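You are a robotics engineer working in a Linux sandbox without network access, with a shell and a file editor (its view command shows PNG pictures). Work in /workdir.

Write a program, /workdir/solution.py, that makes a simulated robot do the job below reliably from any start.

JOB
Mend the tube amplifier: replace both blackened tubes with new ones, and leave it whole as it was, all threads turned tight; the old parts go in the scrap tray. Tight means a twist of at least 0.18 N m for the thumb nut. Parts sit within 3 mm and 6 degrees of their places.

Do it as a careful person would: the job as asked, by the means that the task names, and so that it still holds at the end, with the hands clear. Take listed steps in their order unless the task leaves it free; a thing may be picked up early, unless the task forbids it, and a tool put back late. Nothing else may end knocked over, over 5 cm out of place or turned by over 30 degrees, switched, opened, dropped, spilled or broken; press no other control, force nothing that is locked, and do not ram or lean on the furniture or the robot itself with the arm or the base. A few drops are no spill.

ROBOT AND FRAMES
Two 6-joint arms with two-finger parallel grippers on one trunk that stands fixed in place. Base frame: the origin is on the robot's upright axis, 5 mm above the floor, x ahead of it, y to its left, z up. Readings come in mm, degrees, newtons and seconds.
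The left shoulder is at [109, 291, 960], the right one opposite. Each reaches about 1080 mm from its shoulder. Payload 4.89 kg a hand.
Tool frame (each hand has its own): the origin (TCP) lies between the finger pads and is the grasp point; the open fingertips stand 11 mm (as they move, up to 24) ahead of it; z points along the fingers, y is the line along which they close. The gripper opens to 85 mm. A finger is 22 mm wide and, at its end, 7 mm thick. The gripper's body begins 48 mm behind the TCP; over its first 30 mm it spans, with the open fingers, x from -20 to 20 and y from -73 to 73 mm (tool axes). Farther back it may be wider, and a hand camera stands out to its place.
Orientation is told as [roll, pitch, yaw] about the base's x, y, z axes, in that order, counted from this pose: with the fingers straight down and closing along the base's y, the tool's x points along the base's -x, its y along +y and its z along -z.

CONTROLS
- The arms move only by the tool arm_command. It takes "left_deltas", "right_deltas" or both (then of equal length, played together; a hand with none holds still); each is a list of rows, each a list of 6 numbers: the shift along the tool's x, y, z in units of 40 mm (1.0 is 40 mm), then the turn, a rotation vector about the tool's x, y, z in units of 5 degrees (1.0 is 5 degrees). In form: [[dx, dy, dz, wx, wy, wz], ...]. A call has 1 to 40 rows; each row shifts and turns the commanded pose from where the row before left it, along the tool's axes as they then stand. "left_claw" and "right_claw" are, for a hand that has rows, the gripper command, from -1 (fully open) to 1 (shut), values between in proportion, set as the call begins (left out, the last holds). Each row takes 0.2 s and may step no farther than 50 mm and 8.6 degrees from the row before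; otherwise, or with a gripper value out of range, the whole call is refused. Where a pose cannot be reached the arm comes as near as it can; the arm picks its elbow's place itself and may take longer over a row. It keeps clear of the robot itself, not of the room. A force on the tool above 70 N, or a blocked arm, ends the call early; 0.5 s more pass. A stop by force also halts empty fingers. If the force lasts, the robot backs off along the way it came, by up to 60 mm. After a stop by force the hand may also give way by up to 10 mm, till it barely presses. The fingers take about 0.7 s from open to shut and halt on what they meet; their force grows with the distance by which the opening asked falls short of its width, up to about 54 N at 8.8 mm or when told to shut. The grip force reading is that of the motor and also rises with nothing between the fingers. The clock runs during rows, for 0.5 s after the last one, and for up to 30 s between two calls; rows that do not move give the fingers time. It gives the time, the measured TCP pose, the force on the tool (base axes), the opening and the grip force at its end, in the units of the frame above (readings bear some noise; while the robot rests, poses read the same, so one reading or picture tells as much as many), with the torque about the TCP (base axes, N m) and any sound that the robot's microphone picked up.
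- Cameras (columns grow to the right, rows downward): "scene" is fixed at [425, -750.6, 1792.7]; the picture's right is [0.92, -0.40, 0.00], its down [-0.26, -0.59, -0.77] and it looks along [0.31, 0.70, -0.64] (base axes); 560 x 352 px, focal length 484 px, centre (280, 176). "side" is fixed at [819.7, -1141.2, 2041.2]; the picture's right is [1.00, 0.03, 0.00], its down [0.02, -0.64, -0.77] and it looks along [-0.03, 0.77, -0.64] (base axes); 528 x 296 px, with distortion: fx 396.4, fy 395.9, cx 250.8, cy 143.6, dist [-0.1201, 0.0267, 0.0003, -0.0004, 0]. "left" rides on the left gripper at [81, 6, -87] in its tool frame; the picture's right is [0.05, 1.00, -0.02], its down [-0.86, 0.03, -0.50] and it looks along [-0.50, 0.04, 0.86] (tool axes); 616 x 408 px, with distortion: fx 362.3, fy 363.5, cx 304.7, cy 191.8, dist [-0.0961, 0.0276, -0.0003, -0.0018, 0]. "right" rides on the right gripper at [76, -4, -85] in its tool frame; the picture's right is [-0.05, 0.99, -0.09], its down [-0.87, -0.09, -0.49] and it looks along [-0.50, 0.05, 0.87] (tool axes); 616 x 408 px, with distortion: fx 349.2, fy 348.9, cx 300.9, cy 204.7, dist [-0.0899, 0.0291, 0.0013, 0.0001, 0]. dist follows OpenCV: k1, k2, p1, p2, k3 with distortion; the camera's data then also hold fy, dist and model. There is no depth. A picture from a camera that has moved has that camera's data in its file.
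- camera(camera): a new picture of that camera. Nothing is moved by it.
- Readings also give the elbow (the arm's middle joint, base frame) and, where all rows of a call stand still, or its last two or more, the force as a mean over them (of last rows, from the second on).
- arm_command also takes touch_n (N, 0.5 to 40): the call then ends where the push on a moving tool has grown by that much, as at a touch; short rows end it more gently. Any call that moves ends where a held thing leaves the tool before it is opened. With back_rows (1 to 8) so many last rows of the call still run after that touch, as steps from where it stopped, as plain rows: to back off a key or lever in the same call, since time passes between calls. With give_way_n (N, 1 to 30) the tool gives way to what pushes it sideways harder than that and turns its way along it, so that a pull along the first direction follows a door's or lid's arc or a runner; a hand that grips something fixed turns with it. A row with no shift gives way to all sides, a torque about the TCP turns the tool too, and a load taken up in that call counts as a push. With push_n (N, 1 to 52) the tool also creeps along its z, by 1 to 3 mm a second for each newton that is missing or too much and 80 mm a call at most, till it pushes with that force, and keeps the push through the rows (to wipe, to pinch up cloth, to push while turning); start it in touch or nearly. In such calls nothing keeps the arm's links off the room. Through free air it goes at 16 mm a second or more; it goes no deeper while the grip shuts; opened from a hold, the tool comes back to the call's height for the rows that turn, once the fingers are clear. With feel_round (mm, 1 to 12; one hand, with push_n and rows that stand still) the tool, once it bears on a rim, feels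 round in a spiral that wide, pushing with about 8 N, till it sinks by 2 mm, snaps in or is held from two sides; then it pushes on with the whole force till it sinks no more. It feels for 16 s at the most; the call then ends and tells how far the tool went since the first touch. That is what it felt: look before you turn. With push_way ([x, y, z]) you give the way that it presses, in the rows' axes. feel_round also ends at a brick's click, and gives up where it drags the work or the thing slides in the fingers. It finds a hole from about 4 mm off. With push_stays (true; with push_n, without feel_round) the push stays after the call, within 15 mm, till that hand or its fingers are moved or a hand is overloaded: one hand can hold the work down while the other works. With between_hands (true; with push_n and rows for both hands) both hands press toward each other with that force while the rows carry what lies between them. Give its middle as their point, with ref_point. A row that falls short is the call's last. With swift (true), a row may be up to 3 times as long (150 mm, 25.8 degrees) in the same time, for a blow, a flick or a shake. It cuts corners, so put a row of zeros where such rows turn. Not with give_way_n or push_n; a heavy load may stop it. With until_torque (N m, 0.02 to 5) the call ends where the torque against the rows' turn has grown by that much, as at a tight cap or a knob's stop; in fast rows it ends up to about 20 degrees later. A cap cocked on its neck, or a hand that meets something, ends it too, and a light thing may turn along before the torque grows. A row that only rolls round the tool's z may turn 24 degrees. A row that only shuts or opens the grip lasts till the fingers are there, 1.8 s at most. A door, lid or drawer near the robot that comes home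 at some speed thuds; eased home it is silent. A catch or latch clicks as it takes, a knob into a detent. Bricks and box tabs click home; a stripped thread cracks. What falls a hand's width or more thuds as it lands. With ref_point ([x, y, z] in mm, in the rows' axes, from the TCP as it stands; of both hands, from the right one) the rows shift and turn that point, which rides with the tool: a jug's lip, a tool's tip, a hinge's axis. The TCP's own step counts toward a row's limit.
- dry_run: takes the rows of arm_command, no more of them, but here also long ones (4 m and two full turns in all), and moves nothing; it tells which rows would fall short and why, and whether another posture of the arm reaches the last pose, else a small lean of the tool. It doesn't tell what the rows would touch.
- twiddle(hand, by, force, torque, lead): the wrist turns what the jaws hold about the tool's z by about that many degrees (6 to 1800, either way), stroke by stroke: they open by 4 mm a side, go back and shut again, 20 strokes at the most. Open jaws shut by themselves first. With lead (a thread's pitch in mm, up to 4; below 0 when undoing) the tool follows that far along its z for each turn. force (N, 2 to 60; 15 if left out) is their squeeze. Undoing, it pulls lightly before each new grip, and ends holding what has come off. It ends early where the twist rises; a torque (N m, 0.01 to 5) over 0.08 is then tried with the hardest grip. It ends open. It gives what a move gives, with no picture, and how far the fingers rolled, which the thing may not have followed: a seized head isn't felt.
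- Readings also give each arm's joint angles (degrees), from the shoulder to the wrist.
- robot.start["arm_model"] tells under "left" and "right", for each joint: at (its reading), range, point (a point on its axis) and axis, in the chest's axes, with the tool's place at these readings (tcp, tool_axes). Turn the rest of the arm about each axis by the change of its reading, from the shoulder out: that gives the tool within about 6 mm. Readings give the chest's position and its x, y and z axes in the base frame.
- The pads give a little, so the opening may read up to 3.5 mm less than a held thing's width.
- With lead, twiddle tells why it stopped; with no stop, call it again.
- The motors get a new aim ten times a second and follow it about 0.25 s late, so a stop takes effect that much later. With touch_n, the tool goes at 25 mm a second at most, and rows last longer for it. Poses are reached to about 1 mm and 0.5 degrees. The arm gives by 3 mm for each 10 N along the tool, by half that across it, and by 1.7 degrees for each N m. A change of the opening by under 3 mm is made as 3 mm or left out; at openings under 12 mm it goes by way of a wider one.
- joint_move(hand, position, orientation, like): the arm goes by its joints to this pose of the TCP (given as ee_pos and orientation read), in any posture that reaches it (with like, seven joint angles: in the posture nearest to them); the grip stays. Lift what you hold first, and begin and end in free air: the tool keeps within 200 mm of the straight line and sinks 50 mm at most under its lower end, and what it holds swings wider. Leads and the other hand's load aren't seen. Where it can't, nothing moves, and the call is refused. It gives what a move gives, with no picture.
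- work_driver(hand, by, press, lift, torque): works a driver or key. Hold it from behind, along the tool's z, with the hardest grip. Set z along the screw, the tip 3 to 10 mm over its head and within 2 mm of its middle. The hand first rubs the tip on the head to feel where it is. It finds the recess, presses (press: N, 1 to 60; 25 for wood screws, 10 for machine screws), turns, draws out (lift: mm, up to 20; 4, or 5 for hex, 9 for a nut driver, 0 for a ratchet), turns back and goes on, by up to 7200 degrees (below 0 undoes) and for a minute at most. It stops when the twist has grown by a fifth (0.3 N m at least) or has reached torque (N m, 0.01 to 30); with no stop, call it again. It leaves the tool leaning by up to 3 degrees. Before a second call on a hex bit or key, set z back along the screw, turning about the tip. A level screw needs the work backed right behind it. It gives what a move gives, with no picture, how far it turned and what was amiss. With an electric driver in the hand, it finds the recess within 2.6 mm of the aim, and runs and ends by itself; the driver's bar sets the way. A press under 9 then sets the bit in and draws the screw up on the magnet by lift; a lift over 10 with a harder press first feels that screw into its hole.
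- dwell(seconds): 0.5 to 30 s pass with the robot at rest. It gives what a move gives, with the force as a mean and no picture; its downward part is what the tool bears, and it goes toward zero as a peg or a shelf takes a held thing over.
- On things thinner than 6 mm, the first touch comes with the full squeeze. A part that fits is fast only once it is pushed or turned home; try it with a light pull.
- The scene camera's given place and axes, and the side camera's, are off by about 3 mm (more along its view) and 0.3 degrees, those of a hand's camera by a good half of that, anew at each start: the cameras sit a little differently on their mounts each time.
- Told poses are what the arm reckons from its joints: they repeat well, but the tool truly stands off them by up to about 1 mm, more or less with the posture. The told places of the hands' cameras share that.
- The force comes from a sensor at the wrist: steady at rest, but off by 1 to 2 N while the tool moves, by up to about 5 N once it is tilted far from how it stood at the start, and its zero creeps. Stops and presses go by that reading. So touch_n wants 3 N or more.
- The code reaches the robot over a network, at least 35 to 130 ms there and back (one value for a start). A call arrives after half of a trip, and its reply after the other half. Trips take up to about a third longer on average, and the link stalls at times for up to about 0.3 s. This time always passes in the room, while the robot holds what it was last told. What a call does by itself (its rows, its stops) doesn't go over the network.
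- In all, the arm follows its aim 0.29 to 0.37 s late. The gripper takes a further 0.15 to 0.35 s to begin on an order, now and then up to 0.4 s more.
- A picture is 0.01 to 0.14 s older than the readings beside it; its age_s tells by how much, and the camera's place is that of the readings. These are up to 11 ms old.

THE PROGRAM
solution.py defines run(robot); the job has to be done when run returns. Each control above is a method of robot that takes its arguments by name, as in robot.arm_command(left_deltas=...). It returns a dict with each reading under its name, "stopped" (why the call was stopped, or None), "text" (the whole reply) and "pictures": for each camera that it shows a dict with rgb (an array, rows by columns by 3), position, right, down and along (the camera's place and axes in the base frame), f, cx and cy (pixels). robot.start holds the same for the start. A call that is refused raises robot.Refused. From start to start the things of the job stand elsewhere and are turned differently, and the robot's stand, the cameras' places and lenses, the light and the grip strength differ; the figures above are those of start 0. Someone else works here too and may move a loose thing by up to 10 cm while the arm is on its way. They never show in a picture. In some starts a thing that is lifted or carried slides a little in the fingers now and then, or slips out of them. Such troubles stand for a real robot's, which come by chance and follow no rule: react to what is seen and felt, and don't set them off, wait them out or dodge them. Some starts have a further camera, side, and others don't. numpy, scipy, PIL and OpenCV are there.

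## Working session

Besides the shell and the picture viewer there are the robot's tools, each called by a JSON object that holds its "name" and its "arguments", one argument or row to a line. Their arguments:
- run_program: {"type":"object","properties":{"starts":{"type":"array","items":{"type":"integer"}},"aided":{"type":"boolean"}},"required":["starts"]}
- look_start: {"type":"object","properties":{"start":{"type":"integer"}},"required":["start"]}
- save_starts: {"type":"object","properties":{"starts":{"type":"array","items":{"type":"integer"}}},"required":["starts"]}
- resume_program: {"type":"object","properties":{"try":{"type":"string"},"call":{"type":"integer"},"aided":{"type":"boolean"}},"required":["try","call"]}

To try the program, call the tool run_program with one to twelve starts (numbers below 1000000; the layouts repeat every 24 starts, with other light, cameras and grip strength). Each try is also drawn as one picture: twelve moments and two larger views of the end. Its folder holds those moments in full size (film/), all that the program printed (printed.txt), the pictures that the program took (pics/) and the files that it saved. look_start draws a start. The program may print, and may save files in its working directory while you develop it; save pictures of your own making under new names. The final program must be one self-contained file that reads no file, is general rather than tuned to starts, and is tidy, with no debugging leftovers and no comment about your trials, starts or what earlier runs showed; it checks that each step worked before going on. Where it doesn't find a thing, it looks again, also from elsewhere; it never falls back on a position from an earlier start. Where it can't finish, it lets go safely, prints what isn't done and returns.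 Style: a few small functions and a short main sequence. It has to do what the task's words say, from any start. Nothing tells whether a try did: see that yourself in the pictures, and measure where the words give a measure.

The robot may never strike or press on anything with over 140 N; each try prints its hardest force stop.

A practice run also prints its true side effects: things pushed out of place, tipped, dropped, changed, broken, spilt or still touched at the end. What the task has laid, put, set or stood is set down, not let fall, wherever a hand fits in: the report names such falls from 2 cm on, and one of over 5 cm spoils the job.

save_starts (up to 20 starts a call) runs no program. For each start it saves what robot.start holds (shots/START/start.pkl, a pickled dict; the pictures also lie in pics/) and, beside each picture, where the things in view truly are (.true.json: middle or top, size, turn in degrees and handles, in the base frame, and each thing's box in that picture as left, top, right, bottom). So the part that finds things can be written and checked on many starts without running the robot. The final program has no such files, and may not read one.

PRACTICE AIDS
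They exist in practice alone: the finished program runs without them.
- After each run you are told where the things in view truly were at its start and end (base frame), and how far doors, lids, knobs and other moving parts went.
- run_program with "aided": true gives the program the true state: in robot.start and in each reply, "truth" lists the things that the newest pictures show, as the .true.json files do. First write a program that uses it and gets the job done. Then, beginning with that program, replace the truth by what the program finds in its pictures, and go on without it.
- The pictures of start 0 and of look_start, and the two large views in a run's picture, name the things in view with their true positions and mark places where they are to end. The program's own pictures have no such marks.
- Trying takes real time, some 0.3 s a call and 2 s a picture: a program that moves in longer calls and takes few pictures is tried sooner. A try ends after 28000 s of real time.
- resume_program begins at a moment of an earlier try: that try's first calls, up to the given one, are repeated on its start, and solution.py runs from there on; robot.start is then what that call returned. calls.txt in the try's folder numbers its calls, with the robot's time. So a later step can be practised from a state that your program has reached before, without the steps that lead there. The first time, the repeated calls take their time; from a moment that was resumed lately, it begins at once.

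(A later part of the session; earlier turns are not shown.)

```bash
cd /workdir && cat src/f_bench.py src/g_moves.py src/z_main.py
```

```text
# ---------------------------------------------------------------- the bench

WORKPLACE = np.array([750.0, 100.0, 800.0])      # the middle of the region in which the amplifier's deck is sought
MAP_SPAN, MAP_CELL = 750, 3
AROUND = ((70, 380), (-60, 300), (-100, -210), (50, -290), (160, -80), (170, 130), (170, -350), (-130, 40))


def spot_amplifier(pictures):
    """The rough pose of the chassis, from the dark silhouette of its cage and transformers: (merit, pose)."""
    bodies = [lattice((-27, 27), (-78, 78), (0, CAGE_TOP)), *(lattice((7 * k, 53 * k), (97, 154), (0, 52)) for k in (-1, 1))]
    shades = [np.nan_to_num(darkness(picture.rgb), nan=-5) for picture in pictures]

    def merit(pose):
        return sum(contrast(*view, [at(pose, body) for body in bodies], 15) for view in zip(pictures, shades))

    places = np.vstack([spots(picture, WORKPLACE + 52 * Z, 750, 80, darkness, 5) for picture in pictures]) - 52 * Z
    starts = [sorted((level(*place, yaw) for yaw in range(0, 360, 20)), key=merit)[-3:] for place in places]
    return max((climb(merit, start, 16, 10) for start in sum(starts, [])), key=first, default=(0, None))


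def find_nuts(picture, rough):
    """Points on the lines of sight to the two nuts on the cage."""
    nuts = np.array([[0, STUD_Y, 0], [0, -STUD_Y, 0]])
    edges = np.vstack([rectangle(*Cage.SIZE[:2]) - 13 * Z, *(Nut(1).edges(Z) + nut for nut in nuts)])
    pose = max((sweep(picture, lambda eye: edges, rough @ shift(z=CAGE_TOP + height), 35, range(-8, 9))
                for height in range(-15, 42, 4)), key=first)[1]
    shares, poses = zip(*(Nut(1).refit(picture, pose @ shift(*nut), 3, give=(9, 9, 9, 0, 0, 0)) for nut in nuts))
    if min(shares) < 0.5:
        raise Trouble("the two thumb nuts are not seen")
    return np.array([at(pose) for pose in poses])


def bare_ground(picture, centre):
    """Which cells of the bench's map round centre a picture shows as plain, bright ground."""
    grid, rgb = picture.plan(centre, MAP_SPAN, MAP_CELL)
    slope = np.linalg.norm(np.gradient(blur(np.log(rgb + 20), 1.2), axis=(0, 1)), axis=(0, 3))
    plain = (slope < 0.055) & (rgb.max(axis=2) > 70) & (np.linalg.norm(grid - at(picture.pose), axis=2) < 560)
    return ndimage.binary_erosion(plain, iterations=2)


class Bench:
    """The two hands, and all that has been found on the bench."""

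    def __init__(self, robot):
        self.robot, self.hands, self.tray = robot, [Hand(robot, side) for side in MIRROR], Tray(1.0)
        self.hand = self.hands[0]      # the one that is at work
        self.chassis, self.things, self.middle, self.bare = None, [], None, False

    def point(self, *measures):
        """A point that is given by nominal measures in the chassis' frame."""
        return at(self.chassis.pose, np.multiply(measures, self.chassis.scale))

    def ground(self, point):
        """The point at the mat's height under another one."""
        return np.r_[point[:2], self.point(0, 0, MAT)[2]]

    def solids(self, but=None, floor=-25):
        ground = block(shift(*self.point(0, 0, MAT)), (-2000, -2000, -500), (2000, 2000, floor))
        return sum((thing.solids() for thing in [self.chassis, *self.things] if thing is not but), [ground])

    def nearest_hand(self, point):
        return min(self.hands, key=lambda hand: np.linalg.norm(point - hand.base))

    def rest(self, hand):
        pose = MIRROR[hand.side] @ REST @ MIRROR[hand.side]
        if apart(hand.pose, pose) > 100:
            hand.travel(pose, self.solids(floor=30), OPEN)

    def travel(self, hand, goal, width=None):
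        """Take a hand to a pose, with the other one out of the way."""
        self.rest(self.hands[hand is self.hands[0]])
        self.hand = hand
        hand.travel(hand.eased(goal), self.solids(hand.part, floor=30), width)

    def view(self, target, distance, yaw):
        """A picture of a point from about this far off; yaw is counted from the front of the chassis."""
        hand = self.nearest_hand(target)
        for farther, swerve in product((0, 40, 90, 160), (0, -25, 25, -60, 60)):
            aim = at(hand.mount) + (distance + farther) * SIGHT
            pose = level(*target, bearing(self.chassis.pose[:, 0]) + yaw + swerve) @ FINGERS_DOWN @ shift(*-aim)
            pose = hand.eased(pose, aim)
            if reaches(hand.side, pose) and clearance(hand.balls(pose, OPEN), self.solids(floor=30)) > 30:
                self.travel(hand, pose, OPEN)
                return hand.look()
        raise Trouble("no camera can be brought to %s" % np.round(target))

    def find_amplifier(self, pictures):
        """Measure the closed amplifier: where it stands and how large it is."""
        merit, rough = spot_amplifier(pictures)
        if merit < 0.8:
            raise Trouble("the amplifier is not seen")
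        self.chassis, self.things = Chassis(1.0, rough), [Cage(1.2, rough @ shift(z=1.2 * CAGE_TOP))]
        views = [self.view(self.point(0, 0, CAGE_TOP), 220, yaw) for yaw in (-65, 0, 65)]
        left, right = (triangulate(views, sightings) for sightings in zip(*(find_nuts(view, rough) for view in views)))
        scale = np.hypot(*(left - right)[:2]) / (2 * STUD_Y)
        top = frame((left + right) / 2 - 13.3 * scale * Z, left - right, Z)
        top = fit(views, lambda eye: rectangle(*Cage.SIZE[:2]) * scale, top, (0, 0, 5, 0, 0, 0))[1]
        transformers = lattice((-35, -27, 27, 35), (115, 130, 145), [52]) * scale
        pose = min((top @ level(0, 0, -CAGE_TOP * scale, yaw) for yaw in (0, 180)),
                   key=lambda way: np.nanmean([view.colours(at(way, transformers)) for view in views]))
        self.chassis, self.things, self.middle = Chassis(scale, pose), [], at(pose, (MAT - 4) * scale * Z)

    def fitted(self, kind, y, height):
        """A part that sits on the chassis."""
        seat = shift(0, y * self.chassis.scale, height * self.chassis.scale)
        part = kind(self.chassis.scale, self.chassis.pose @ seat, seat)
        part.fitted = True
        self.things.append(part)
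        return part

    def measure_chassis(self):
        """See where the chassis stands now, with all that sits on it."""
        chassis, parts = self.chassis, [thing for thing in self.things if thing.fitted]
        chassis.cover = [solid for part in parts for solid in part.solids()]
        for yaws, span in (((-55, 55), 25), ((0, 70), 120), ((-70, 0), 120)):
            views = [self.view(self.point(0, 10, 70), 200 + span, yaw) for yaw in yaws]
            share, pose = max((fit(views, chassis.outline, chassis.refit(view, chassis.pose, span, chassis.turns)[1],
                                   chassis.give) for view in views), key=first)
            if share > chassis.least_share:
                for part in parts:
                    part.pose = pose @ inv(chassis.pose) @ part.pose
                chassis.pose = pose
                return
        raise Trouble("the chassis is not seen")

    def spot(self, thing, picture, near, span):
        """Search a picture for a thing, leaving out the other parts; tells whether it is there."""
        for other in self.things:
            if other is not thing and type(other) is type(thing):
                picture.blot(placed(other.pose, other.balls + [0, 0, 0, 2]))
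        share, pose = thing.search(picture, self.ground(near), span)
        if share > thing.least_share:
            thing.pose = pose
            self.things += [thing] * (thing not in self.things)
        return share > thing.least_share

    def look_round(self, needed, wanted=()):
        """Look round the chassis till the needed things are found, noting the wanted ones and the bare ground."""
        missing = [*needed, *wanted]
        for count, (yaw, (x, y)) in enumerate(product((0, -90, 90), AROUND)):
            centre = self.point(x, y, MAT)
            with suppress(Trouble):
                picture = self.view(centre, 400, yaw)
                self.bare |= bare_ground(picture, self.middle)
                missing = [thing for thing in missing if not self.spot(thing, picture, centre, 260)]
            if count >= 3 and not set(needed) & set(missing):
                return
        raise Trouble("the %s is not found" % missing[0].name)

    def locate(self, thing):
        """Find a thing again: near where it was, or else anywhere on the bench."""
        if thing.fitted:
            return self.measure_chassis()
        near = self.ground(at(thing.pose))
        if not any(self.spot(thing, self.view(near, 320, yaw), near, 140) for yaw in (0, -90, 90)):
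            self.look_round([thing])

    def free_places(self, part):
        """Poses in which a part lies on bare ground, well away from all else, the best first: (merit, pose)."""
        rooms, solids, places = ndimage.distance_transform_edt(self.bare) * MAP_CELL, self.solids(part, floor=-200), []
        for offset in lattice(range(-240, 241, 20), range(-240, 241, 20), [0]):
            for yaw in range(0, 360, 30) if isinstance(part, Tube) else (0, -45, 45, -90, 90):
                pose = part.resting(self.point(*part.parking + offset), bearing(self.chassis.pose[:, 0]) + yaw)
                balls = placed(pose, part.balls)
                room = ndimage.map_coordinates(rooms, (balls[:, :2] - self.middle[:2] + MAP_SPAN).T / MAP_CELL, order=0).min()
                gap = clearance(balls, solids) if room > 12 else 0
                if gap > 28:
                    places.append((min(room, 40) / 15 + min(gap, part.size[2] + 30) / 30 - np.linalg.norm(offset) / 60, pose))
        return sorted(places, key=first, reverse=True)

    def tray_places(self, tube):
        """Poses in which a tube lies along a side of the tray, best far from the other one: (merit, pose)."""
        other = next(thing for thing in self.things if isinstance(thing, OldTube) and thing is not tube)
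        places = []
        for quarter, side, margin, tilt in product(range(4), (-1, 1), (35, 38), (0, 12)):
            aside = side * (self.tray.size[1 - quarter % 2] / 2 - margin)
            pose = self.tray.pose @ level(0, 0, -27, 90 * quarter) @ tube.resting(np.array([21, aside, 1]), 0) @ turn(Y, tilt)
            if clearance(placed(pose, tube.balls), self.tray.solids()) > 4:
                gap = np.linalg.norm(at(pose, tube.balls[:, None, :3]) - at(other.pose, other.balls[:, :3]), axis=2).min()
                places.append((min(gap, 45) / 6 - tilt / 6, pose))
        return sorted(places, key=first, reverse=True)

    def seats(self, part):
        return [(0, self.chassis.pose @ part.seat @ turn(Z, spin)) for spin in part.spins]

    def best_place(self, hand, part, hold, places):
        """The place, of those given best first, that a hand serves best with this hold: (merit, pose)."""
        solids, best = self.solids(part), (-np.inf, None)
        for merit, pose in places:
            if merit + 6 > best[0]:
                best = max(best, (merit + hand.comfort(pose @ hold, part.size[0] + 7, solids), pose), key=first)
        return best

    def plan(self, part, places, least=-np.inf):
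        """How to bring a part to one of the places: (hand, its pose as the hold sees it, hold, place) or None."""
        solids, best, known = self.solids(part), (-np.inf, None), {}
        takes = [(merit + hand.comfort(pose @ hold, part.size[0] + part.slack, solids)
                  - (hand is not self.nearest_hand(at(self.chassis.pose))), hand, pose, hold)
                 for hand, (merit, pose, hold) in product(self.hands, part.holds()) if merit > least]
        for merit, hand, pose, hold in sorted(takes, key=first, reverse=True):
            if places and merit + places[0][0] + 5 > best[0]:
                key = hand.side, hold.tobytes()
                if key not in known:
                    known[key] = self.best_place(hand, part, hold, places)
                best = max(best, (merit + known[key][0], (hand, pose, hold, known[key][1])), key=first)
        return best[1]


# ---------------------------------------------------------------- taking and placing

def hover(pose):
    """The pose from which the hand sees what it is about to take, or has let go, at this one."""
    return shift(z=40) @ pose @ shift(z=-35)


def sight(hand, part, span):
    """Check by the hand's camera that a part is within span of where it is believed to be, and note just where."""
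    share, pose = part.refit(hand.look(), part.pose, span, range(-8, 9, 2), (3, 3, 3, 4, 4, 0) if isinstance(part, Tube)
                             else (3, 3, 0.3, 0, 0, 3))
    if share > part.least_share and not (part.fitted and isinstance(part, Tube)):
        part.pose = pose
    return share > part.least_share


def choose(bench, part, places):
    """The plan for a part. A tube that cannot go straight to a place is first laid down more handily."""
    plan = bench.plan(part, places, least=-3)
    if not plan and isinstance(part, Tube):
        hand, solids = bench.nearest_hand(at(bench.chassis.pose)), bench.solids(part)
        hold = part.hold(part.GRIP, 55, 0, 180)
        plan = bench.plan(part, [(merit, pose) for merit, pose in bench.free_places(part)
                                 if hand.comfort(shift(z=-15) @ pose @ hold @ shift(z=-20), OPEN, solids) > 4.8])
    if not plan:
        raise Trouble("neither hand can get at the %s" % part.name)
    return plan


def approach(bench, part, places):
    """Bring a hand over a part, and see that the part is still there: (hand, its pose, hold, place)."""
    for _ in range(6):
        hand, pose, hold, place = choose(bench, part, places(part))
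        if apart(hand.pose, hover(pose @ hold)) < 60 and part.seen_by is hand:
            return hand, pose, hold, place
        bench.travel(hand, hover(pose @ hold), part.size[0] + part.slack)
        part.seen_by = hand if sight(hand, part, 4 if part.fitted else 20) else None
        if not part.seen_by:
            bench.locate(part)
    raise Trouble("the %s is not where it was seen" % part.name)


def take(bench, hand, part, pose, hold):
    """Grip a part and lift it, out of its seat if it sits in one."""
    opening, part.seen_by = part.size[0] + part.slack, None
    bench.travel(hand, shift(z=35) @ pose @ hold, opening)
    left = hand.lower(pose @ hold, 12 * part.low)
    if left > 7:
        raise Trouble("the fingers meet something on their way to the %s" % part.name)
    if hand.stopped:
        pose = shift(z=left + 1.5 + fingertip(part.size[0]) - fingertip(opening)) @ pose
    hand.settle(pose @ hold)
    hand.grip(part.size[0] - 7)
    if abs(hand.width - part.size[0]) > 4:
        raise Trouble("the fingers have missed the %s" % part.name)
    hand.part, hand.hold = part, inv(pose) @ hand.pose
    if part.fitted:
        part.loosen(hand)
        part.fitted = False
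    else:
        hand.rise(40, 12)


def check_hold(hand):
    """See how the part lies in the fingers now; it can have slid and turned between them."""
    part, picture = hand.part, hand.look()
    picture.pose, before = hand.mount, inv(hand.hold)
    slide = at(sweep(picture, part.outline, before, 14)[1])[0] - at(before)[0]
    guesses = [shift(x, 0, 15) @ turn(Y, angle) @ shift(z=-15) @ before for x, angle in product((0, slide), (0, -8, 8))]
    share, pose = max((fit([picture], part.outline, guess, part.play) for guess in guesses), key=first)
    if share > 0.75 * part.least_share:
        hand.hold = inv(pose)
    return share > 0.75 * part.least_share


def release(hand):
    """Open the fingers a little and draw them up and away."""
    part, hand.part = hand.part, None
    part.pose, part.seen_by = hand.pose @ inv(hand.hold), None
    hand.grip(part.size[0] + 7)
    hand.rise(40, 15)
    hand.move(hand.pose @ shift(z=-35))


def put(bench, hand, place):
    """Take the held part to a place and leave it there, made fast if the place is its seat."""
    part = hand.part
    home = not isinstance(part, OldTube) and apart(place, bench.chassis.pose @ part.seat) < 1
    height = shift(z=part.travel if home else 40)
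    bench.travel(hand, height @ place @ hand.hold)
    if not check_hold(hand) and home:
        raise Trouble("the %s is not seen in the fingers" % part.name)
    hand.move(height @ place @ hand.hold)
    if home:
        part.fasten(hand, place @ hand.hold)
    elif not -19 < hand.lower(place @ hand.hold, 22) < part.perch:
        raise Trouble("the %s does not come to rest where it should" % part.name)
    part.fitted = home
    release(hand)
    if home:
        part.pose = place
    if not sight(hand, part, 2 if home else 25):
        bench.locate(part)


def bring(bench, part, places):
    """Bring a part to one of the poses that places(part) gives."""
    hand, pose, hold, place = approach(bench, part, places)
    take(bench, hand, part, pose, hold)
    put(bench, hand, place)


def recover(bench):
    """After a mishap, free the hand: set down what it still holds, or look for what it has lost."""
    hand, part = bench.hand, bench.hand.part
    if not part:
        hand.grip(hand.width + 8)
        return hand.rise(45, 15)
    held = abs(hand.width - part.size[0]) < 4
    part.fitted = hand.is_anchored() if held else part.fitted
    if held and not part.fitted:
        hand.rise(part.travel, 5, touch_n=9)
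        put(bench, hand, bench.best_place(hand, part, hand.hold, bench.free_places(part))[1])
    else:
        release(hand)
        bench.locate(part)


# ---------------------------------------------------------------- the job

def survey(bench):
    """Find all the things of the job, and list the job's steps as (action, part)."""
    bench.find_amplifier([Picture(shot) for shot in bench.robot.start["pictures"].values()])
    scale = bench.chassis.scale
    covers = [bench.fitted(Nut, y, CAGE_TOP + Nut.SIZE[2]) for y in (STUD_Y, -STUD_Y)]
    covers += [bench.fitted(Cage, 0, CAGE_TOP), bench.fitted(Bar, 0, BAR_TOP)]
    old = [bench.fitted(OldTube, y, SOCKET_TOP + Tube.BASE) for y in (-SOCKET_Y, SOCKET_Y)]
    new = [NewTube(scale, seat=tube.seat) for tube in old[::-1]]
    bench.look_round([bench.tray, *new], [Stand(scale)])
    return ([(park, part) for part in covers] + [(scrap, tube) for tube in old]
            + [(mount, part) for part in new + covers[::-1]])


def park(bench, part):
    bring(bench, part, bench.free_places)
    return True


def scrap(bench, tube):
    bench.measure_chassis()
    bring(bench, tube, bench.tray_places)
    bench.locate(bench.tray)
    return bench.tray.contains(tube)


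def mount(bench, part):
    bench.measure_chassis()
    bring(bench, part, bench.seats)
    return part.fitted


def work(bench, action, part):
    """Do a step till it has worked, putting things right after a mishap."""
    mishap = False
    for _ in range(8):
        try:
            if mishap:
                recover(bench)
                mishap = False
            if action(bench, part):
                return
        except Trouble as trouble:
            print("Trying anew, as", trouble)
            mishap = True
    raise Trouble("the %s cannot be brought to its place" % part.name)


def run(robot):
    bench = Bench(robot)
    steps = survey(bench)
    for action, part in steps:
        work(bench, action, part)
    for hand in bench.hands:
        bench.rest(hand)
```

```bash
cd /workdir && cat dbg.py dev.py build.py lg.py vl.py ed.py t10.py
```

```text
# ================================================================ DEBUG TAIL
import pickle, io, sys, base64, zlib, traceback, time as _time
np.set_printoptions(precision=1, suppress=True, linewidth=200)
_G = globals(); _LOG = []; _print = print; _ST = {'n': 0, 't': 0.0}
def log(*a):
    with open('log.txt', 'a') as f: f.write(' '.join(map(str, a)) + '\n')
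def print(*a):
    _print('[%d %.0fs]' % (_ST['n'], _ST['t']), *a); log('##', *a)
def _stack():
    f, o = sys._getframe(2), []
    while f and f.f_code.co_name != 'run':
        if f.f_code.co_name not in ('play', 'follow', 'w', '<listcomp>', '<genexpr>', '<lambda>', 'bring'): o.append(f.f_code.co_name)
        f = f.f_back
    return '/'.join(o[:4][::-1])
class Proxy:
    def __init__(s, r): s.r = r; s.start = r.start; s.Refused = r.Refused; s.truth = {}
    def __getattr__(s, name):
        def call(**k):
            _ST['n'] += 1; n = _ST['n']; r = getattr(s.r, name)(**k); _ST['t'] = r.get('time_s', _ST['t'])
            if name == 'camera':
                log(n, _stack(), 'camera', k['camera']); s.truth[n] = r.get('truth'); pickle.dump(s.truth, open('truth.pkl', 'wb')); return r
            sides = [h for h in ('left', 'right') if h + '_deltas' in k or k.get('hand') == h]
            o = {a: (round(b, 2) if isinstance(b, float) else b) for a, b in k.items() if 'deltas' not in a and a not in ('push_way', 'hand') and 'claw' not in a}
            for h in sides:
                rows = np.array(k.get(h + '_deltas', [[0] * 6])); w = '' if h + '_claw' not in k else 'W%.1f' % ((1 - k[h + '_claw']) * 42.5)
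                log(n, '%.1f' % _ST['t'], _stack(), h[0], len(rows), w, o or '', '->', np.array(r[h + '_ee_pos']), np.array(r[h + '_orientation']),
                    'F', np.array(r[h + '_wrist_force']), 'T', r[h + '_wrist_torque'], 'w', r[h + '_width'], 'g', r[h + '_grip_force'],
                    (r['stopped'] or '')[:200], r.get('heard') or '')
            if name != 'arm_command' or 'feel_round' in k: log('   TEXT', ' | '.join(l for l in r['text'].split('\n') if not l.startswith(('left_', 'right_', 'chest', 'time')))[:500])
            return r
        return call
class _P(pickle.Pickler):
    def persistent_id(s, o):
        if isinstance(o, Proxy): return '@robot'
        if (isinstance(o, type) or callable(o)) and _G.get(getattr(o, '__name__', '')) is o and getattr(o, '__module__', '') == __name__: return o.__name__
def _save(name, o):
    with open(name, 'wb') as f: _P(f).dump(o)
def _wrap(owner, name, show):
    f = owner[name] if isinstance(owner, dict) else getattr(owner, name)
    def w(*a, **k):
        t = _time.process_time(); r = f(*a, **k)
        try: s = show(r, *a)
        except Exception as e: s = repr(e)
        if s is not None: log('   ', name, s, 'cpu%.1f' % (_time.process_time() - t))
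        return r
    owner.__setitem__(name, w) if isinstance(owner, dict) else setattr(owner, name, w)
def _p(p): return None if p is None else '%s y%.1f z%s' % (at(p), bearing(p[:, 0]), np.array2string(p[:3, 2], precision=2))
_wrap(Thing, 'refit', lambda r, t, *a: '%s %.2f %s' % (t.name, r[0], _p(r[1])) if 'search' not in _stack() else None)
_wrap(Bench, 'spot', lambda r, b, t, *a: '%s %s %s' % (t.name, r, _p(t.pose) if r else ''))
_wrap(Bench, 'measure_chassis', lambda r, b, *a: _p(b.chassis.pose))
_wrap(Bench, 'find_amplifier', lambda r, b, *a: '%.3f %s' % (b.chassis.scale, _p(b.chassis.pose)))
_wrap(Bench, 'plan', lambda r, b, t, *a: '%s %s' % (t.name, r and '%s slant %.0f take %s put %s at %s' % (r[0].side, np.degrees(np.arccos(-r[2][2, 2])), posture_of(r[0].side, r[1] @ r[2])[3:], posture_of(r[0].side, r[3] @ r[2])[3:], _p(r[3]))))
_wrap(_G, 'check_hold', lambda r, h, *a: '%s %.2f part in tool %s' % (r, max(_ST['fits'][-6:]), _p(inv(h.hold))))
_ST['fits'] = []
_wrap(_G, 'fit', lambda r, *a: _ST['fits'].append(r[0]))
_wrap(_G, 'take', lambda r, b, h, *a: 'part in tool %s' % _p(inv(h.hold)))
def _looked(r, h, *a):
    _save('look_%03d.pkl' % _ST['n'], dict(side=h.side, pose=h.pose, mount=h.mount, width=h.width, hold=h.hold, part=h.part, chassis=_ST['bench'].chassis, things=_ST['bench'].things))
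_wrap(Hand, 'look', _looked)
def run(robot):
    robot = Proxy(robot)
    try:
        if _STATE:
            class U(pickle.Unpickler):
                def persistent_load(s, i): return robot if i == '@robot' else _G[i]
            bench, steps, k0, _ST['n'] = U(io.BytesIO(zlib.decompress(base64.b64decode(_STATE)))).load(); _ST['bench'] = bench
        else:
            bench = _ST['bench'] = Bench(robot); steps = survey(bench); k0 = 0
        k = k0 - 1
        for k, (action, part) in list(enumerate(steps))[k0:_STOP]:
            _save('state_%d.pkl' % k, (bench, steps, k, _ST['n']))
            log('==== STEP', k, action.__name__, part.name, 'call', _ST['n'], 't', _ST['t'])
            work(bench, action, part)
        _save('state_%d.pkl' % (k + 1), (bench, steps, k + 1, _ST['n']))
        print('done to step', k)
        for hand in bench.hands: bench.rest(hand)
    except Exception:
        print('FAILED', traceback.format_exc()[-700:])
import glob,pickle,json,os,sys
for f in sorted(glob.glob('/workdir/src/[a-y]_*.py')): exec(compile(open(f).read(),f,'exec'))
np.set_printoptions(precision=2,suppress=True,linewidth=170)
def ld(f): return pickle.load(open(f,'rb'))
def shots(): return sorted(map(int,os.listdir('/workdir/shots')))
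def canvas(pic,k=2): return cv2.resize(np.clip(pic.rgb,0,255).astype(np.uint8)[:,:,::-1],None,fx=k,fy=k,interpolation=cv2.INTER_CUBIC)
def dots(im,pic,pts,col=(0,255,0),k=2,r=1):
    for u in pic.pixels(np.reshape(pts,(-1,3))):
        if np.abs(u).max()<5000: cv2.circle(im,(int((u[0]+.5)*k*16-8),int((u[1]+.5)*k*16-8)),int(r*16),col,-1,cv2.LINE_AA,4)
def tile(ims,cols,out):
    H=max(i.shape[0] for i in ims);W=max(i.shape[1] for i in ims)
    o=np.zeros((-(-len(ims)//cols)*H,cols*W,3),np.uint8)
    for k,i in enumerate(ims): o[k//cols*H:k//cols*H+i.shape[0],k%cols*W:k%cols*W+i.shape[1]]=i
    cv2.imwrite(out,o)
def tri(obs):
    r=least_squares(lambda p:np.concatenate([pic.pixels(p)-u for pic,u in obs]),[850,250,830.]); return r.x,np.abs(r.fun).max()
def surveys(): return {int(f.split('start')[1].split('/')[0]):ld(f) for f in sorted(glob.glob('/workdir/runs/*/survey.pkl'),key=lambda f:int(f.split('start')[1].split('/')[0]))}
def label(im,t): cv2.putText(im,str(t),(3,16),0,0.55,(0,255,0),2); return im
class Fake:
    def __init__(s,start): s.start=start
    def camera(s,camera): return {'pictures':{camera:s.shot}}
def hands(s):
    r=Fake(ld(f'/workdir/shots/{s}/start.pkl')); return {k:Hand(r,k) for k in ('left','right')}
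def seen(H,shot,width=85.3):
    h=H[shot.get('side','left')]; h.robot.shot=shot; h.width=shot.get('width',width); return h.look()
def canvas(pic,k=2): return cv2.resize(np.clip(np.nan_to_num(pic.rgb,nan=90),0,255).astype(np.uint8)[:,:,::-1],None,fx=k,fy=k,interpolation=cv2.INTER_CUBIC if k>1 else cv2.INTER_AREA)
def drawn(pic,part,pose,half=60,size=240,text=''):
    k=size/(2*half/pic.pitch(at(pose))); im=canvas(pic,k)
    o=at(pose,part.outline(at(inv(pose),at(pic.pose)))); dots(im,pic,o.mean(1),k=k)
    return label(cv2.getRectSubPix(im,(size,size),tuple(map(float,pic.pixels(o.mean((0,1)))*k))),text)
class _U(pickle.Unpickler):
    def persistent_load(s,i): return None if i=='@robot' else globals().get(i)
def uld(f): return _U(open(f,'rb')).load()
def shot_of(f):
    d=json.load(open(f[:-4]+'.json')); d['rgb']=cv2.imread(f)[:,:,::-1].copy(); return d
def looks(run):
    """call number -> (file of picture, file of state)"""
    r=glob.glob(f'/workdir/runs/{run}')[0]; L=sorted(glob.glob(r+'/look_*.pkl'),key=lambda f:int(f.split('_')[-1][:-4]))
    P=sorted([f for f in glob.glob(r+'/pics/*.png') if f.endswith(('left.png','right.png'))],key=lambda f:int(os.path.basename(f).split('_')[0]))
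    return {int(l.split('_')[-1][:-4]):(p,l) for p,l in zip(P[::-1],L[::-1])}
def look(run,n,blot=True):
    p,l=looks(run)[n]; st=uld(l); pic=Picture(shot_of(p)); pic.pose=st['pose']@st['mount']
    if blot: pic.blot(placed(st['pose'],finger_balls(st['width'])))
    return pic,st
#!/usr/bin/env python3
# build.py            -> clean solution.py
# build.py dbg [stop] [run_dir step] -> with debug tail (resume state embedded)
import sys,glob,base64,zlib,re
src=''.join(open(f).read() for f in sorted(glob.glob('/workdir/src/*.py')))
a=sys.argv[1:]
if a:
    stop=int(a[1]) if len(a)>1 else 99; st=''
    if len(a)>2:
        st=base64.b64encode(zlib.compress(open(f'/workdir/runs/{a[2]}/state_{a[3]}.pkl','rb').read())).decode()
        print([l for l in open(f'/workdir/runs/{a[2]}/log.txt') if l.startswith(f'==== STEP {a[3]} ')])
    src+=open('/workdir/dbg.py').read()+f'_STOP={stop}\n_STATE={st!r}\n'
    if len(a)>4: src+=open(a[4]).read()
open('/workdir/solution.py','w').write(src); compile(src,'s','exec'); print(len(src.split('\n')),'lines',len(src))
#!/usr/bin/env python3
# lg.py run from to : compact log between two call numbers
import sys,re
a,b=int(sys.argv[2]),int(sys.argv[3]); n=0
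for l in open(f'/workdir/runs/{sys.argv[1]}/log.txt'):
    m=re.match(r'(\d+) ',l)
    if m: n=int(m[1])
    if a<=n<=b and ' camera ' not in l and '/rest/' not in l:
        l=re.sub(r'stopped in row (\d+) \(\w+ hand\): (the force on the tool changed|.{0,40}).*?(the measured one|$)',lambda m:f'STOP{m[1]} '+('' if 'changed' in m[2] else m[2]),l.rstrip())
        l=re.sub(r' cpu0\.\d','',l); l=re.sub(r'\s+',' ',l).replace('[ ','[').replace(' ]',']').replace("'",'').replace('travel/travel','travel').replace('z[0. 0. 1.]','')
        if 'T' not in sys.argv[4:]: l=re.sub(r' T \[.*?\]','',l)
        l=re.sub(r'^(\d+) [\d.]+ (\w+/)*(\w+/\w+)',r'\1 \3',l)
        print(l[:260])
#!/usr/bin/env python3
# vl.py run scale cols call... : pictures with believed outlines
from dev import *
k=float(sys.argv[2]); ims=[]
for n in sys.argv[4:]:
    run=sys.argv[1]
    if ':' in n: run,n=n.split(':')
    p,st=look(run,int(n),False); im=canvas(p,k)
    for t in st['things']+[st['chassis']]:
        pose=st['pose']@inv(st['hold']) if t is st['part'] else t.pose
        e=rectangle(*t.size[:2]) if isinstance(t,Tray) else t.outline(at(inv(pose),at(p.pose)))
        dots(im,p,at(pose,e.mean(1)),(0,255,0) if t is st['part'] else (255,0,255),k,.7)
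    ims.append(label(im,f'{run[4:]} {n}'))
tile(ims,int(sys.argv[3]),'v/a.png')
import glob
def sub(old,new,n=1):
    hits=[f for f in glob.glob('/workdir/src/*.py')+['/workdir/dbg.py'] if old in open(f).read()]
    assert len(hits)==1 and open(hits[0]).read().count(old)==n,(hits,old)
    s=open(hits[0]).read(); open(hits[0],'w').write(s.replace(old,new))
def cut(start,end,new):
    hits=[f for f in glob.glob('/workdir/src/*.py') if start in open(f).read()]
    assert len(hits)==1 and open(hits[0]).read().count(start)==1,(hits,start)
    s=open(hits[0]).read(); i=s.index(start); j=s.index(end,i+1) if end else len(s)
    open(hits[0],'w').write(s[:i]+new+s[j:])
from dev import *
import time
def show(pl):
    hand,pose,hold,place=pl; return f"{hand.side[0]} a{np.degrees(np.arccos(-hold[2,2])):.0f} r{np.degrees(np.arcsin(pose[2,1])):.0f} {posture_of(hand.side,pose@hold)[3:].round()} -> {posture_of(hand.side,place@hold)[3:].round()} az{bearing(-(inv(B.chassis.pose)@place@hold)[:,2]):.0f}"
def draw(B):
    g=lattice(np.arange(-750,751,3),np.arange(-750,751,3),[0])+B.middle; im=np.repeat(B.bare[...,None]*np.uint8(110),3,2)
    for t in [B.chassis,*B.things]: im[(gaps(g+6*Z,t.solids())<2).reshape(501,501)]={Cage:(255,0,0),Bar:(0,150,255),Nut:(0,255,255),NewTube:(0,0,255)}.get(type(t),(255,255,255))
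    return im[::-1,::-1][130:370,20:420].copy()
ims=[]
for f in sys.argv[1:]:
    B,steps,_,_=uld(f'runs/{f}/state_0.pkl'); B.bare=ndimage.binary_closing(B.bare,iterations=3); t0=time.time(); o=f+':'; P=[p for a,p in steps]
    for p in P[:4]:
        pl=B.plan(p,B.free_places(p))
        if not pl: o+=' FAIL'; B.things.remove(p); continue
        p.pose=pl[3]; p.fitted=False; o+=f' {p.name[0]}{at(inv(B.chassis.pose)@p.pose)[:2].round()}'
    print(o,round(time.time()-t0)); ims.append(label(draw(B),f))
    for p in P[4:6]:
        pl=B.plan(p,B.tray_places(p))
        if pl: p.pose=pl[3]
        else: B.things.remove(p)
        print('   old',pl and show(pl),end='')
    print()
    for p in P[6:8]:
        o=f'   new {at(p.pose).round()} {bearing(p.pose[:,2]):.0f}'
        for i in range(3):
            try: pl=choose(B,p,B.seats(p))
            except Trouble as e: o+=' FAIL'; break
            o+=' | '+show(pl); p.pose=pl[3]
            if not p.low: break
            o+=str(at(p.pose)[:2].round())
        print(o,round(time.time()-t0),flush=True)
tile(ims,3,'v/a.png')
```

```bash
cd /workdir && ./lg.py 016_start0 155 175 T; echo; ./lg.py 016_start2 132 146 T
```

```text
155 rise/move l 4 -> [778.2 479.3 808.5] [-0.2 -0.2 16.1] F [-0.4 -0.4 -0.1] T [0.06, -0.06, -0.01] w 28.4 g 0.0
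156 release/move l 3 -> [777.9 479.4 843.4] [-0.2 -0.1 16.1] F [0. -0.7 0.3] T [0.11, 0.01, 0.0] w 28.4 g 0.0
 refit retainer bar 1.00 [777.6 479. 752.7] y106.1 
==== STEP 4 scrap blackened tube call 157 t 347.8
158 view/travel l 9 W85.0 -> [825.6 268.1 981.8] [0.4 -0.2 -38.6] F [0.9 -0.6 0.2] T [0.1, 0.15, 0.01] w 85.3 g 0.1
160 view/travel l 15 W85.0 -> [845.1 253.8 982.] [0.3 0.1 71.4] F [-0.1 -0.7 0.5] T [0.11, -0.01, 0.01] w 85.3 g 0.1
 refit chassis 0.82 [843.1 257.6 793.1] y16.4 
 refit chassis 0.77 [842.4 257.9 793.] y16.4 
 measure_chassis [842.7 257.8 793.3] y16.5  cpu1.6
 plan blackened tube left slant 50 take [49.8 5.4 4.5] put [-24.3 32.8 -50.2] at [728.5 84.1 762.4] y92.9 z[0.05 -1. 0.]
162 approach/travel l 12 W38.9 -> [811.7 231.8 927.6] [-0.1 -49.9 1.4] F [2.5 0.2 4.8] T [-0.03, 0.77, -0.02] w 38.9 g 0.1
 refit blackened tube 0.87 [850.1 233. 815.6] y14.5 z[0.01 -0. 1.]
 plan blackened tube left slant 50 take [49.8 5.4 4.5] put [-24.3 32.8 -50.2] at [728.5 84.1 762.4] y92.9 z[0.05 -1. 0.]
164 take/travel l 3 W38.9 -> [839.5 232.9 899.6] [0.2 -50.4 1.2] F [1.6 -0.5 5.1] T [0.03, 0.72, 0.07] w 38.9 g 0.0
165 take/lower l 11 {touch_n: 4} -> [838.7 231.8 890.5] [0.1 -50.4 1.2] F [2.1 0.9 4.6] T [-0.09, 0.71, -0.08] w 38.9 g 0.2 STOP4 
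## Trying anew, as the fingers meet something on their way to the blackened tube
166 recover/grip l 1 W46.9 -> [839.1 232.7 890.8] [-0.3 -50.1 1.8] F [1.2 1.8 4.1] T [0.02, 0.7, 0.04] w 46.8 g 0.1
167 rise/move l 5 -> [839. 232.6 935.9] [-0.3 -50.2 1.8] F [2. 0. 4.5] T [-0.02, 0.7, 0.0] w 46.8 g 0.4
168 view/travel l 11 W85.0 -> [825.7 267.9 981.6] [0.1 0.3 -38.3] F [0.5 -1.1 0.7] T [0.16, 0.08, 0.02] w 85.0 g 0.1
170 view/travel l 15 W85.0 -> [844.4 254. 982.2] [0.1 0. 71.1] F [0.6 -0.4 -0.4] T [0.06, 0.09, 0.01] w 85.0 g 0.0
 refit chassis 0.83 [842.8 257.8 793.3] y16.4 
 refit chassis 0.77 [842.6 257.6 793.1] y16.4 
 measure_chassis [842.8 257.7 793.1] y16.4  cpu1.6
 plan blackened tube left slant 50 take [49.8 5.3 4.5] put [-24.3 32.8 -50.2] at [728.5 84.1 762.4] y92.9 z[0.05 -1. 0.]
172 approach/travel l 12 W38.9 -> [812.4 231.4 926.9] [0. -50. 1.5] F [1.9 0. 5.] T [-0.01, 0.76, 0.02] w 38.5 g 0.0
 refit blackened tube 0.86 [850.2 232.9 815.6] y12.4 z[0.01 -0. 1.]
 plan blackened tube left slant 50 take [49.8 5.3 4.5] put [-24.3 32.8 -50.2] at [728.5 84.1 762.4] y92.9 z[0.05 -1. 0.]
174 take/travel l 3 W38.9 -> [839.3 232.7 899.7] [-0.1 -50. 1.6] F [2. -0.5 4.4] T [0.03, 0.7, 0.07] w 38.5 g 0.0
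175 take/lower l 11 {touch_n: 4} -> [838.5 232.5 890.2] [-0.2 -50. 1.6] F [0.4 0.5 4.7] T [-0.07, 0.65, -0.07] w 38.5 g 0.4 STOP4 
## Trying anew, as the fingers meet something on their way to the blackened tube

132 release/move l 3 -> [915.6 321.2 846.3] [0.3 -0.3 -23.1] F [0. 0.3 -0.5] T [-0.05, 0.0, 0.02] w 27.5 g 0.0
 refit retainer bar 1.00 [914.6 322.2 755.3] y-113.1 z[0. -0. 1.]
==== STEP 4 scrap blackened tube call 133 t 287.8
134 view/travel l 10 W85.0 -> [861.5 106.3 986.9] [0.2 0.1 -78.4] F [0.2 -0.3 0.3] T [0.03, 0.04, 0.04] w 85.3 g 0.1
136 view/travel l 15 W85.0 -> [846.5 95.1 987.1] [0. 0. 31.6] F [0.4 0.2 -0.3] T [-0.01, 0.08, 0.01] w 85.3 g 0.1
 refit chassis 0.89 [854.3 86.4 794.] y-23.4 
 refit chassis 0.90 [854.5 86.1 794.3] y-23.4 
 measure_chassis [854.4 86.2 794.1] y-23.4  cpu1.6
 plan blackened tube left slant 50 take [46. -22.2 -20.] put [-13.3 -38.1 69.1] at [736.2 -173. 764.9] y-126.0 z[0.59 0.81 0.]
138 approach/travel l 13 W37.7 -> [813.9 87. 926.2] [-0.2 -50. -38.4] F [1.5 -1. 0.7] T [0.21, 0.21, 0.02] w 37.7 g 0.1
 refit blackened tube 0.82 [844.7 62.9 816.6] y-23.4 z[0.01 -0.01 1.]
 plan blackened tube left slant 50 take [46. -22.2 -20.] put [-13.3 -38.1 69.1] at [736.2 -173. 764.9] y-126.0 z[0.59 0.81 0.]
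140 take/travel l 3 W37.7 -> [834.9 70.2 898.3] [-0.2 -49.9 -38.4] F [0.3 -1. 0.7] T [0.18, 0.1, 0.12] w 37.7 g 0.1
141 take/lower l 11 {touch_n: 4} -> [834.6 70.9 886.7] [-0.3 -49.9 -38.4] F [0.2 -0.8 0.5] T [0.21, 0.08, 0.09] w 37.7 g 0.0 STOP5 
## Trying anew, as the fingers meet something on their way to the blackened tube
142 recover/grip l 1 W45.7 -> [835.4 70.9 887.4] [-0.2 -49.9 -37.9] F [1. 1.3 -0.5] T [0.18, 0.07, 0.1] w 46.1 g 0.1
143 rise/move l 4 -> [835.2 70.6 932.2] [-0.3 -49.9 -37.9] F [0.9 -1.3 -0.6] T [0.15, 0.04, 0.09] w 45.5 g 0.1
144 view/travel l 11 W85.0 -> [861.5 107.5 987.6] [0.4 -0.1 -78.5] F [0.3 0. 0.3] T [0.01, 0.08, 0.03] w 85.3 g 0.0
146 view/travel l 15 W85.0 -> [846. 94.4 987.2] [-0.2 0. 31.7] F [0.5 0. -0.3] T [0.03, 0.07, 0.01] w 85.3 g 0.1
```

```bash
cd /workdir && for s in 0 1 2 4 5 9 11 12 13 16; do echo "-- $s"; awk '/STEP 4/{f=1} f' runs/016_start$s/log.txt | grep -E "take/lower|plan black" | awk '!/plan/||NR%3==1' | head -4 | cut -c1-330; done
```

```text
-- 0
    plan blackened tube left slant 50 take [49.8  5.4  4.5] put [-24.3  32.8 -50.2] at [728.5  84.1 762.4] y92.9 z[ 0.05 -1.    0.  ] cpu0.1
165 362.9 work/scrap/take/lower l 11  {'touch_n': 4} -> [838.7 231.8 890.5] [  0.1 -50.4   1.2] F [2.1 0.9 4.6] T [-0.09, 0.71, -0.08] w 38.9 g 0.2 stopped in row 4 (left hand): the force on the tool changed by as much as was asked; the commanded pose now lies on the row's line, as far along as the tool got 
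    plan blackened tube left slant 50 take [49.8  5.3  4.5] put [-24.3  32.8 -50.2] at [728.5  84.1 762.4] y92.9 z[ 0.05 -1.    0.  ] cpu0.1
175 380.9 work/scrap/take/lower l 11  {'touch_n': 4} -> [838.5 232.5 890.2] [ -0.2 -50.    1.6] F [0.4 0.5 4.7] T [-0.07, 0.65, -0.07] w 38.5 g 0.4 stopped in row 4 (left hand): the force on the tool changed by as much as was asked; the commanded pose now lies on the row's line, as far along as the tool got 
-- 1
    plan blackened tube left slant 60 take [ 48.9 -40.5 -29.5] put [-30.    1.7  -3. ] at [683.8 187.1 766.7] y166.8 z[ 0.97 -0.23  0.  ] cpu0.1
149 327.1 work/scrap/take/lower l 12  {'touch_n': 4} -> [753.6 373.6 885.8] [  0.3 -60.1 -27.9] F [3.  1.2 1. ] T [-0.01, 0.38, -0.38] w 38.0 g 0.6 stopped in row 5 (left hand): the force on the tool changed by as much as was asked; the commanded pose now lies on the row's line, as far along as the tool got 
    plan blackened tube left slant 60 take [ 48.9 -40.4 -29.5] put [-30.    1.7  -3. ] at [683.8 187.1 766.7] y166.8 z[ 0.97 -0.23  0.  ] cpu0.1
159 346.6 work/scrap/take/lower l 11  {'touch_n': 4} -> [753.2 373.6 885.7] [  0.2 -60.  -27.7] F [2.5 1.3 1.9] T [0.04, 0.44, -0.37] w 38.5 g 0.1 stopped in row 5 (left hand): the force on the tool changed by as much as was asked; the commanded pose now lies on the row's line, as far along as the tool got 
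-- 2
    plan blackened tube left slant 50 take [ 46.  -22.2 -20. ] put [-13.3 -38.1  69.1] at [ 736.2 -173.   764.9] y-126.0 z[0.59 0.81 0.  ] cpu0.1
141 302.9 work/scrap/take/lower l 11  {'touch_n': 4} -> [834.6  70.9 886.7] [ -0.3 -49.9 -38.4] F [ 0.2 -0.8  0.5] T [0.21, 0.08, 0.09] w 37.7 g 0.0 stopped in row 5 (left hand): the force on the tool changed by as much as was asked; the commanded pose now lies on the row's line, as far along as the tool got 
    plan blackened tube left slant 50 take [ 46.1 -22.1 -20. ] put [-13.3 -38.1  69.1] at [ 736.2 -173.   764.9] y-126.0 z[0.59 0.81 0.  ] cpu0.1
151 320.8 work/scrap/take/lower l 12  {'touch_n': 4} -> [835.2  70.9 887.5] [ -0.5 -50.1 -37.7] F [ 0.  -0.8  0.7] T [0.25, 0.13, 0.11] w 37.7 g 0.1 stopped in row 5 (left hand): the force on the tool changed by as much as was asked; the commanded pose now lies on the row's line, as far along as the tool got 
-- 4
    plan blackened tube left slant 50 take [49.4  9.3  7.9] put [ 27.6 -30.2 136.1] at [797.6 -72.2 763.9] y-65.7 z[-0.41  0.91  0.  ] cpu0.1
163 357.6 work/scrap/take/lower l 11  {'touch_n': 4} -> [866.4 143.6 897.4] [ -0.2 -50.   -0.3] F [ 1.1 -1.4 -0.7] T [0.18, 0.06, 0.1] w 39.5 g 0.0 stopped in row 4 (left hand): the force on the tool changed by as much as was asked; the commanded pose now lies on the row's line, as far along as the tool got 
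    plan blackened tube left slant 50 take [49.4  9.3  7.9] put [ 27.6 -30.2 136.1] at [797.6 -72.2 763.9] y-65.7 z[-0.41  0.91  0.  ] cpu0.1
173 376.5 work/scrap/take/lower l 11  {'touch_n': 4} -> [866.4 143.8 896.7] [ -0.3 -49.9  -0.5] F [ 1.1 -0.9 -0.7] T [0.13, 0.06, 0.07] w 39.9 g 0.0 stopped in row 4 (left hand): the force on the tool changed by as much as was asked; the commanded pose now lies on the row's line, as far along as the tool got 
-- 5
    plan blackened tube left slant 60 take [ 59.5 -10.2  -6. ] put [-29.6  -5.2   9.1] at [673.1  90.5 771.2] y175.9 z[ 1.   -0.07  0.  ] cpu0.1
148 324.8 work/scrap/take/lower l 12  {'touch_n': 4} -> [748.  220.3 898.5] [ -0.2 -60.1 -13.4] F [ 5.  -0.8 -0.7] T [0.1, 0.32, -0.04] w 38.6 g 0.0 stopped in row 4 (left hand): the force on the tool changed by as much as was asked; the commanded pose now lies on the row's line, as far along as the tool got 
    plan blackened tube left slant 60 take [ 59.5 -10.2  -5.9] put [-29.6  -5.2   9.1] at [673.1  90.5 771.2] y175.9 z[ 1.   -0.07  0.  ] cpu0.1
158 343.7 work/scrap/take/lower l 11  {'touch_n': 4} -> [748.2 221.2 896.8] [ -0.8 -59.9 -13.2] F [ 4.6 -1.2 -0.2] T [0.13, 0.34, -0.01] w 38.6 g 0.0 stopped in row 4 (left hand): the force on the tool changed by as much as was asked; the commanded pose now lies on the row's line, as far along as the tool got 
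-- 9
    plan blackened tube left slant 60 take [ 59.4 -10.5  -6.1] put [-18.   -0.1   0.3] at [746.5  49.  761.9] y161.8 z[ 0.93 -0.31  0.21] cpu0.1
155 356.5 work/scrap/take/lower l 11  {'touch_n': 4} -> [807.  232.3 886. ] [  0.2 -59.9 -13.3] F [1.2 0.7 0.2] T [-0.08, 0.11, -0.09] w 38.8 g 0.1 stopped in row 5 (left hand): the force on the tool changed by as much as was asked; the commanded pose now lies on the row's line, as far along as the tool got 
    plan blackened tube left slant 60 take [ 59.4 -10.5  -6.1] put [-18.   -0.1   0.3] at [746.5  49.  761.9] y161.8 z[ 0.93 -0.31  0.21] cpu0.1
165 375.6 work/scrap/take/lower l 12  {'touch_n': 4} -> [807.2 231.8 886.8] [ -0.5 -60.2 -12.6] F [ 1.4  0.6 -0.3] T [-0.08, 0.06, -0.09] w 38.8 g 0.1 stopped in row 5 (left hand): the force on the tool changed by as much as was asked; the commanded pose now lies on the row's line, as far along as the tool got 
-- 11
    plan blackened tube left slant 50 take [49.9 -3.  -2.5] put [  4.8 -39.8  97.4] at [ 766.9 -121.1  766.1] y-99.5 z[0.16 0.99 0.  ] cpu0.1
147 319.2 work/scrap/take/lower l 11  {'touch_n': 4} -> [860.9  59.1 888.7] [  0.  -50.2 -18.6] F [-0.7 -0.6 -1.1] T [0.03, -0.21, 0.1] w 38.1 g 0.1 stopped in row 5 (left hand): the force on the tool changed by as much as was asked; the commanded pose now lies on the row's line, as far along as the tool got 
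    plan blackened tube left slant 50 take [49.9 -3.  -2.5] put [  4.8 -39.8  97.4] at [ 766.9 -121.1  766.1] y-99.5 z[0.16 0.99 0.  ] cpu0.1
157 337.0 work/scrap/take/lower l 11  {'touch_n': 4} -> [860.3  59.  888. ] [ -0.1 -50.  -18.8] F [-1.  -0.7 -1.1] T [0.07, -0.19, 0.11] w 37.4 g 0.0 stopped in row 4 (left hand): the force on the tool changed by as much as was asked; the commanded pose now lies on the row's line, as far along as the tool got 
-- 12
    plan blackened tube left slant 60 take [ 58.1 -19.  -11.4] put [-29.9   2.4  -4.2] at [665.4 104.7 768.8] y157.8 z[ 0.93 -0.38  0.  ] cpu0.1
161 343.8 work/scrap/take/lower l 12  {'touch_n': 4} -> [752.4 301.7 896.8] [ -0.1 -60.  -13.8] F [ 0.1 -3.2 -0.1] T [0.28, 0.04, 0.34] w 39.6 g 0.2 stopped in row 5 (left hand): the force on the tool changed by as much as was asked; the commanded pose now lies on the row's line, as far along as the tool got 
    plan blackened tube left slant 60 take [ 58.1 -18.9 -11.4] put [-29.9   2.4  -4.2] at [665.4 104.7 768.8] y157.8 z[ 0.93 -0.38  0.  ] cpu0.1
171 362.8 work/scrap/take/lower l 12  {'touch_n': 4} -> [752.3 301.8 897. ] [  0.1 -59.9 -14. ] F [-0.1 -2.8 -0.5] T [0.21, -0.05, 0.31] w 40.0 g 0.0 stopped in row 4 (left hand): the force on the tool changed by as much as was asked; the commanded pose now lies on the row's line, as far along as the tool got 
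-- 13
    plan blackened tube left slant 50 take [ 46.8 -20.2 -18. ] put [-37.8 -14.3  17.7] at [585.5 507.  760.5] y-124.5 z[0.57 0.82 0.  ] cpu0.1
161 367.5 work/scrap/take/lower l 11  {'touch_n': 4} -> [516.5 713.6 882. ] [  0.1 -50.1  29.3] F [-1.6  0.9  0.7] T [0.02, 0.2, -0.03] w 37.6 g 0.0 stopped in row 5 (left hand): the force on the tool changed by as much as was asked; the commanded pose now lies on the row's line, as far along as the tool got 
    plan blackened tube left slant 50 take [ 46.8 -20.2 -18. ] put [-37.8 -14.3  17.7] at [585.5 507.  760.5] y-124.5 z[0.57 0.82 0.  ] cpu0.1
171 386.6 work/scrap/take/lower l 11  {'touch_n': 4} -> [516.3 713.8 882.5] [  0.5 -50.   29.1] F [-0.5 -0.1  0.4] T [0.04, 0.07, -0.05] w 37.6 g 0.0 stopped in row 5 (left hand): the force on the tool changed by as much as was asked; the commanded pose now lies on the row's line, as far along as the tool got 
-- 16
    plan blackened tube left slant 60 take [59.6 -8.7 -5. ] put [-13.4 -27.1  62.3] at [695.9 -44.9 778.6] y-129.2 z[0.63 0.78 0.  ] cpu0.1
153 332.5 work/scrap/take/lower l 11  {'touch_n': 4} -> [835.  132.3 906.9] [  0.5 -59.9 -18.8] F [1.  1.8 0. ] T [-0.12, 0.11, -0.19] w 39.1 g 0.1 stopped in row 4 (left hand): the force on the tool changed by as much as was asked; the commanded pose now lies on the row's line, as far along as the tool got 
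    plan blackened tube left slant 60 take [59.6 -8.4 -4.9] put [-13.4 -27.1  62.3] at [695.9 -44.9 778.6] y-129.2 z[0.63 0.78 0.  ] cpu0.1
163 351.1 work/scrap/take/lower l 11  {'touch_n': 4} -> [834.7 132.6 905.8] [ -0.4 -60.2 -18.2] F [ 0.3  1.9 -0.8] T [-0.18, 0.0, -0.18] w 39.7 g 0.0 stopped in row 4 (left hand): the force on the tool changed by as much as was asked; the commanded pose now lies on the row's line, as far along as the tool got 
```

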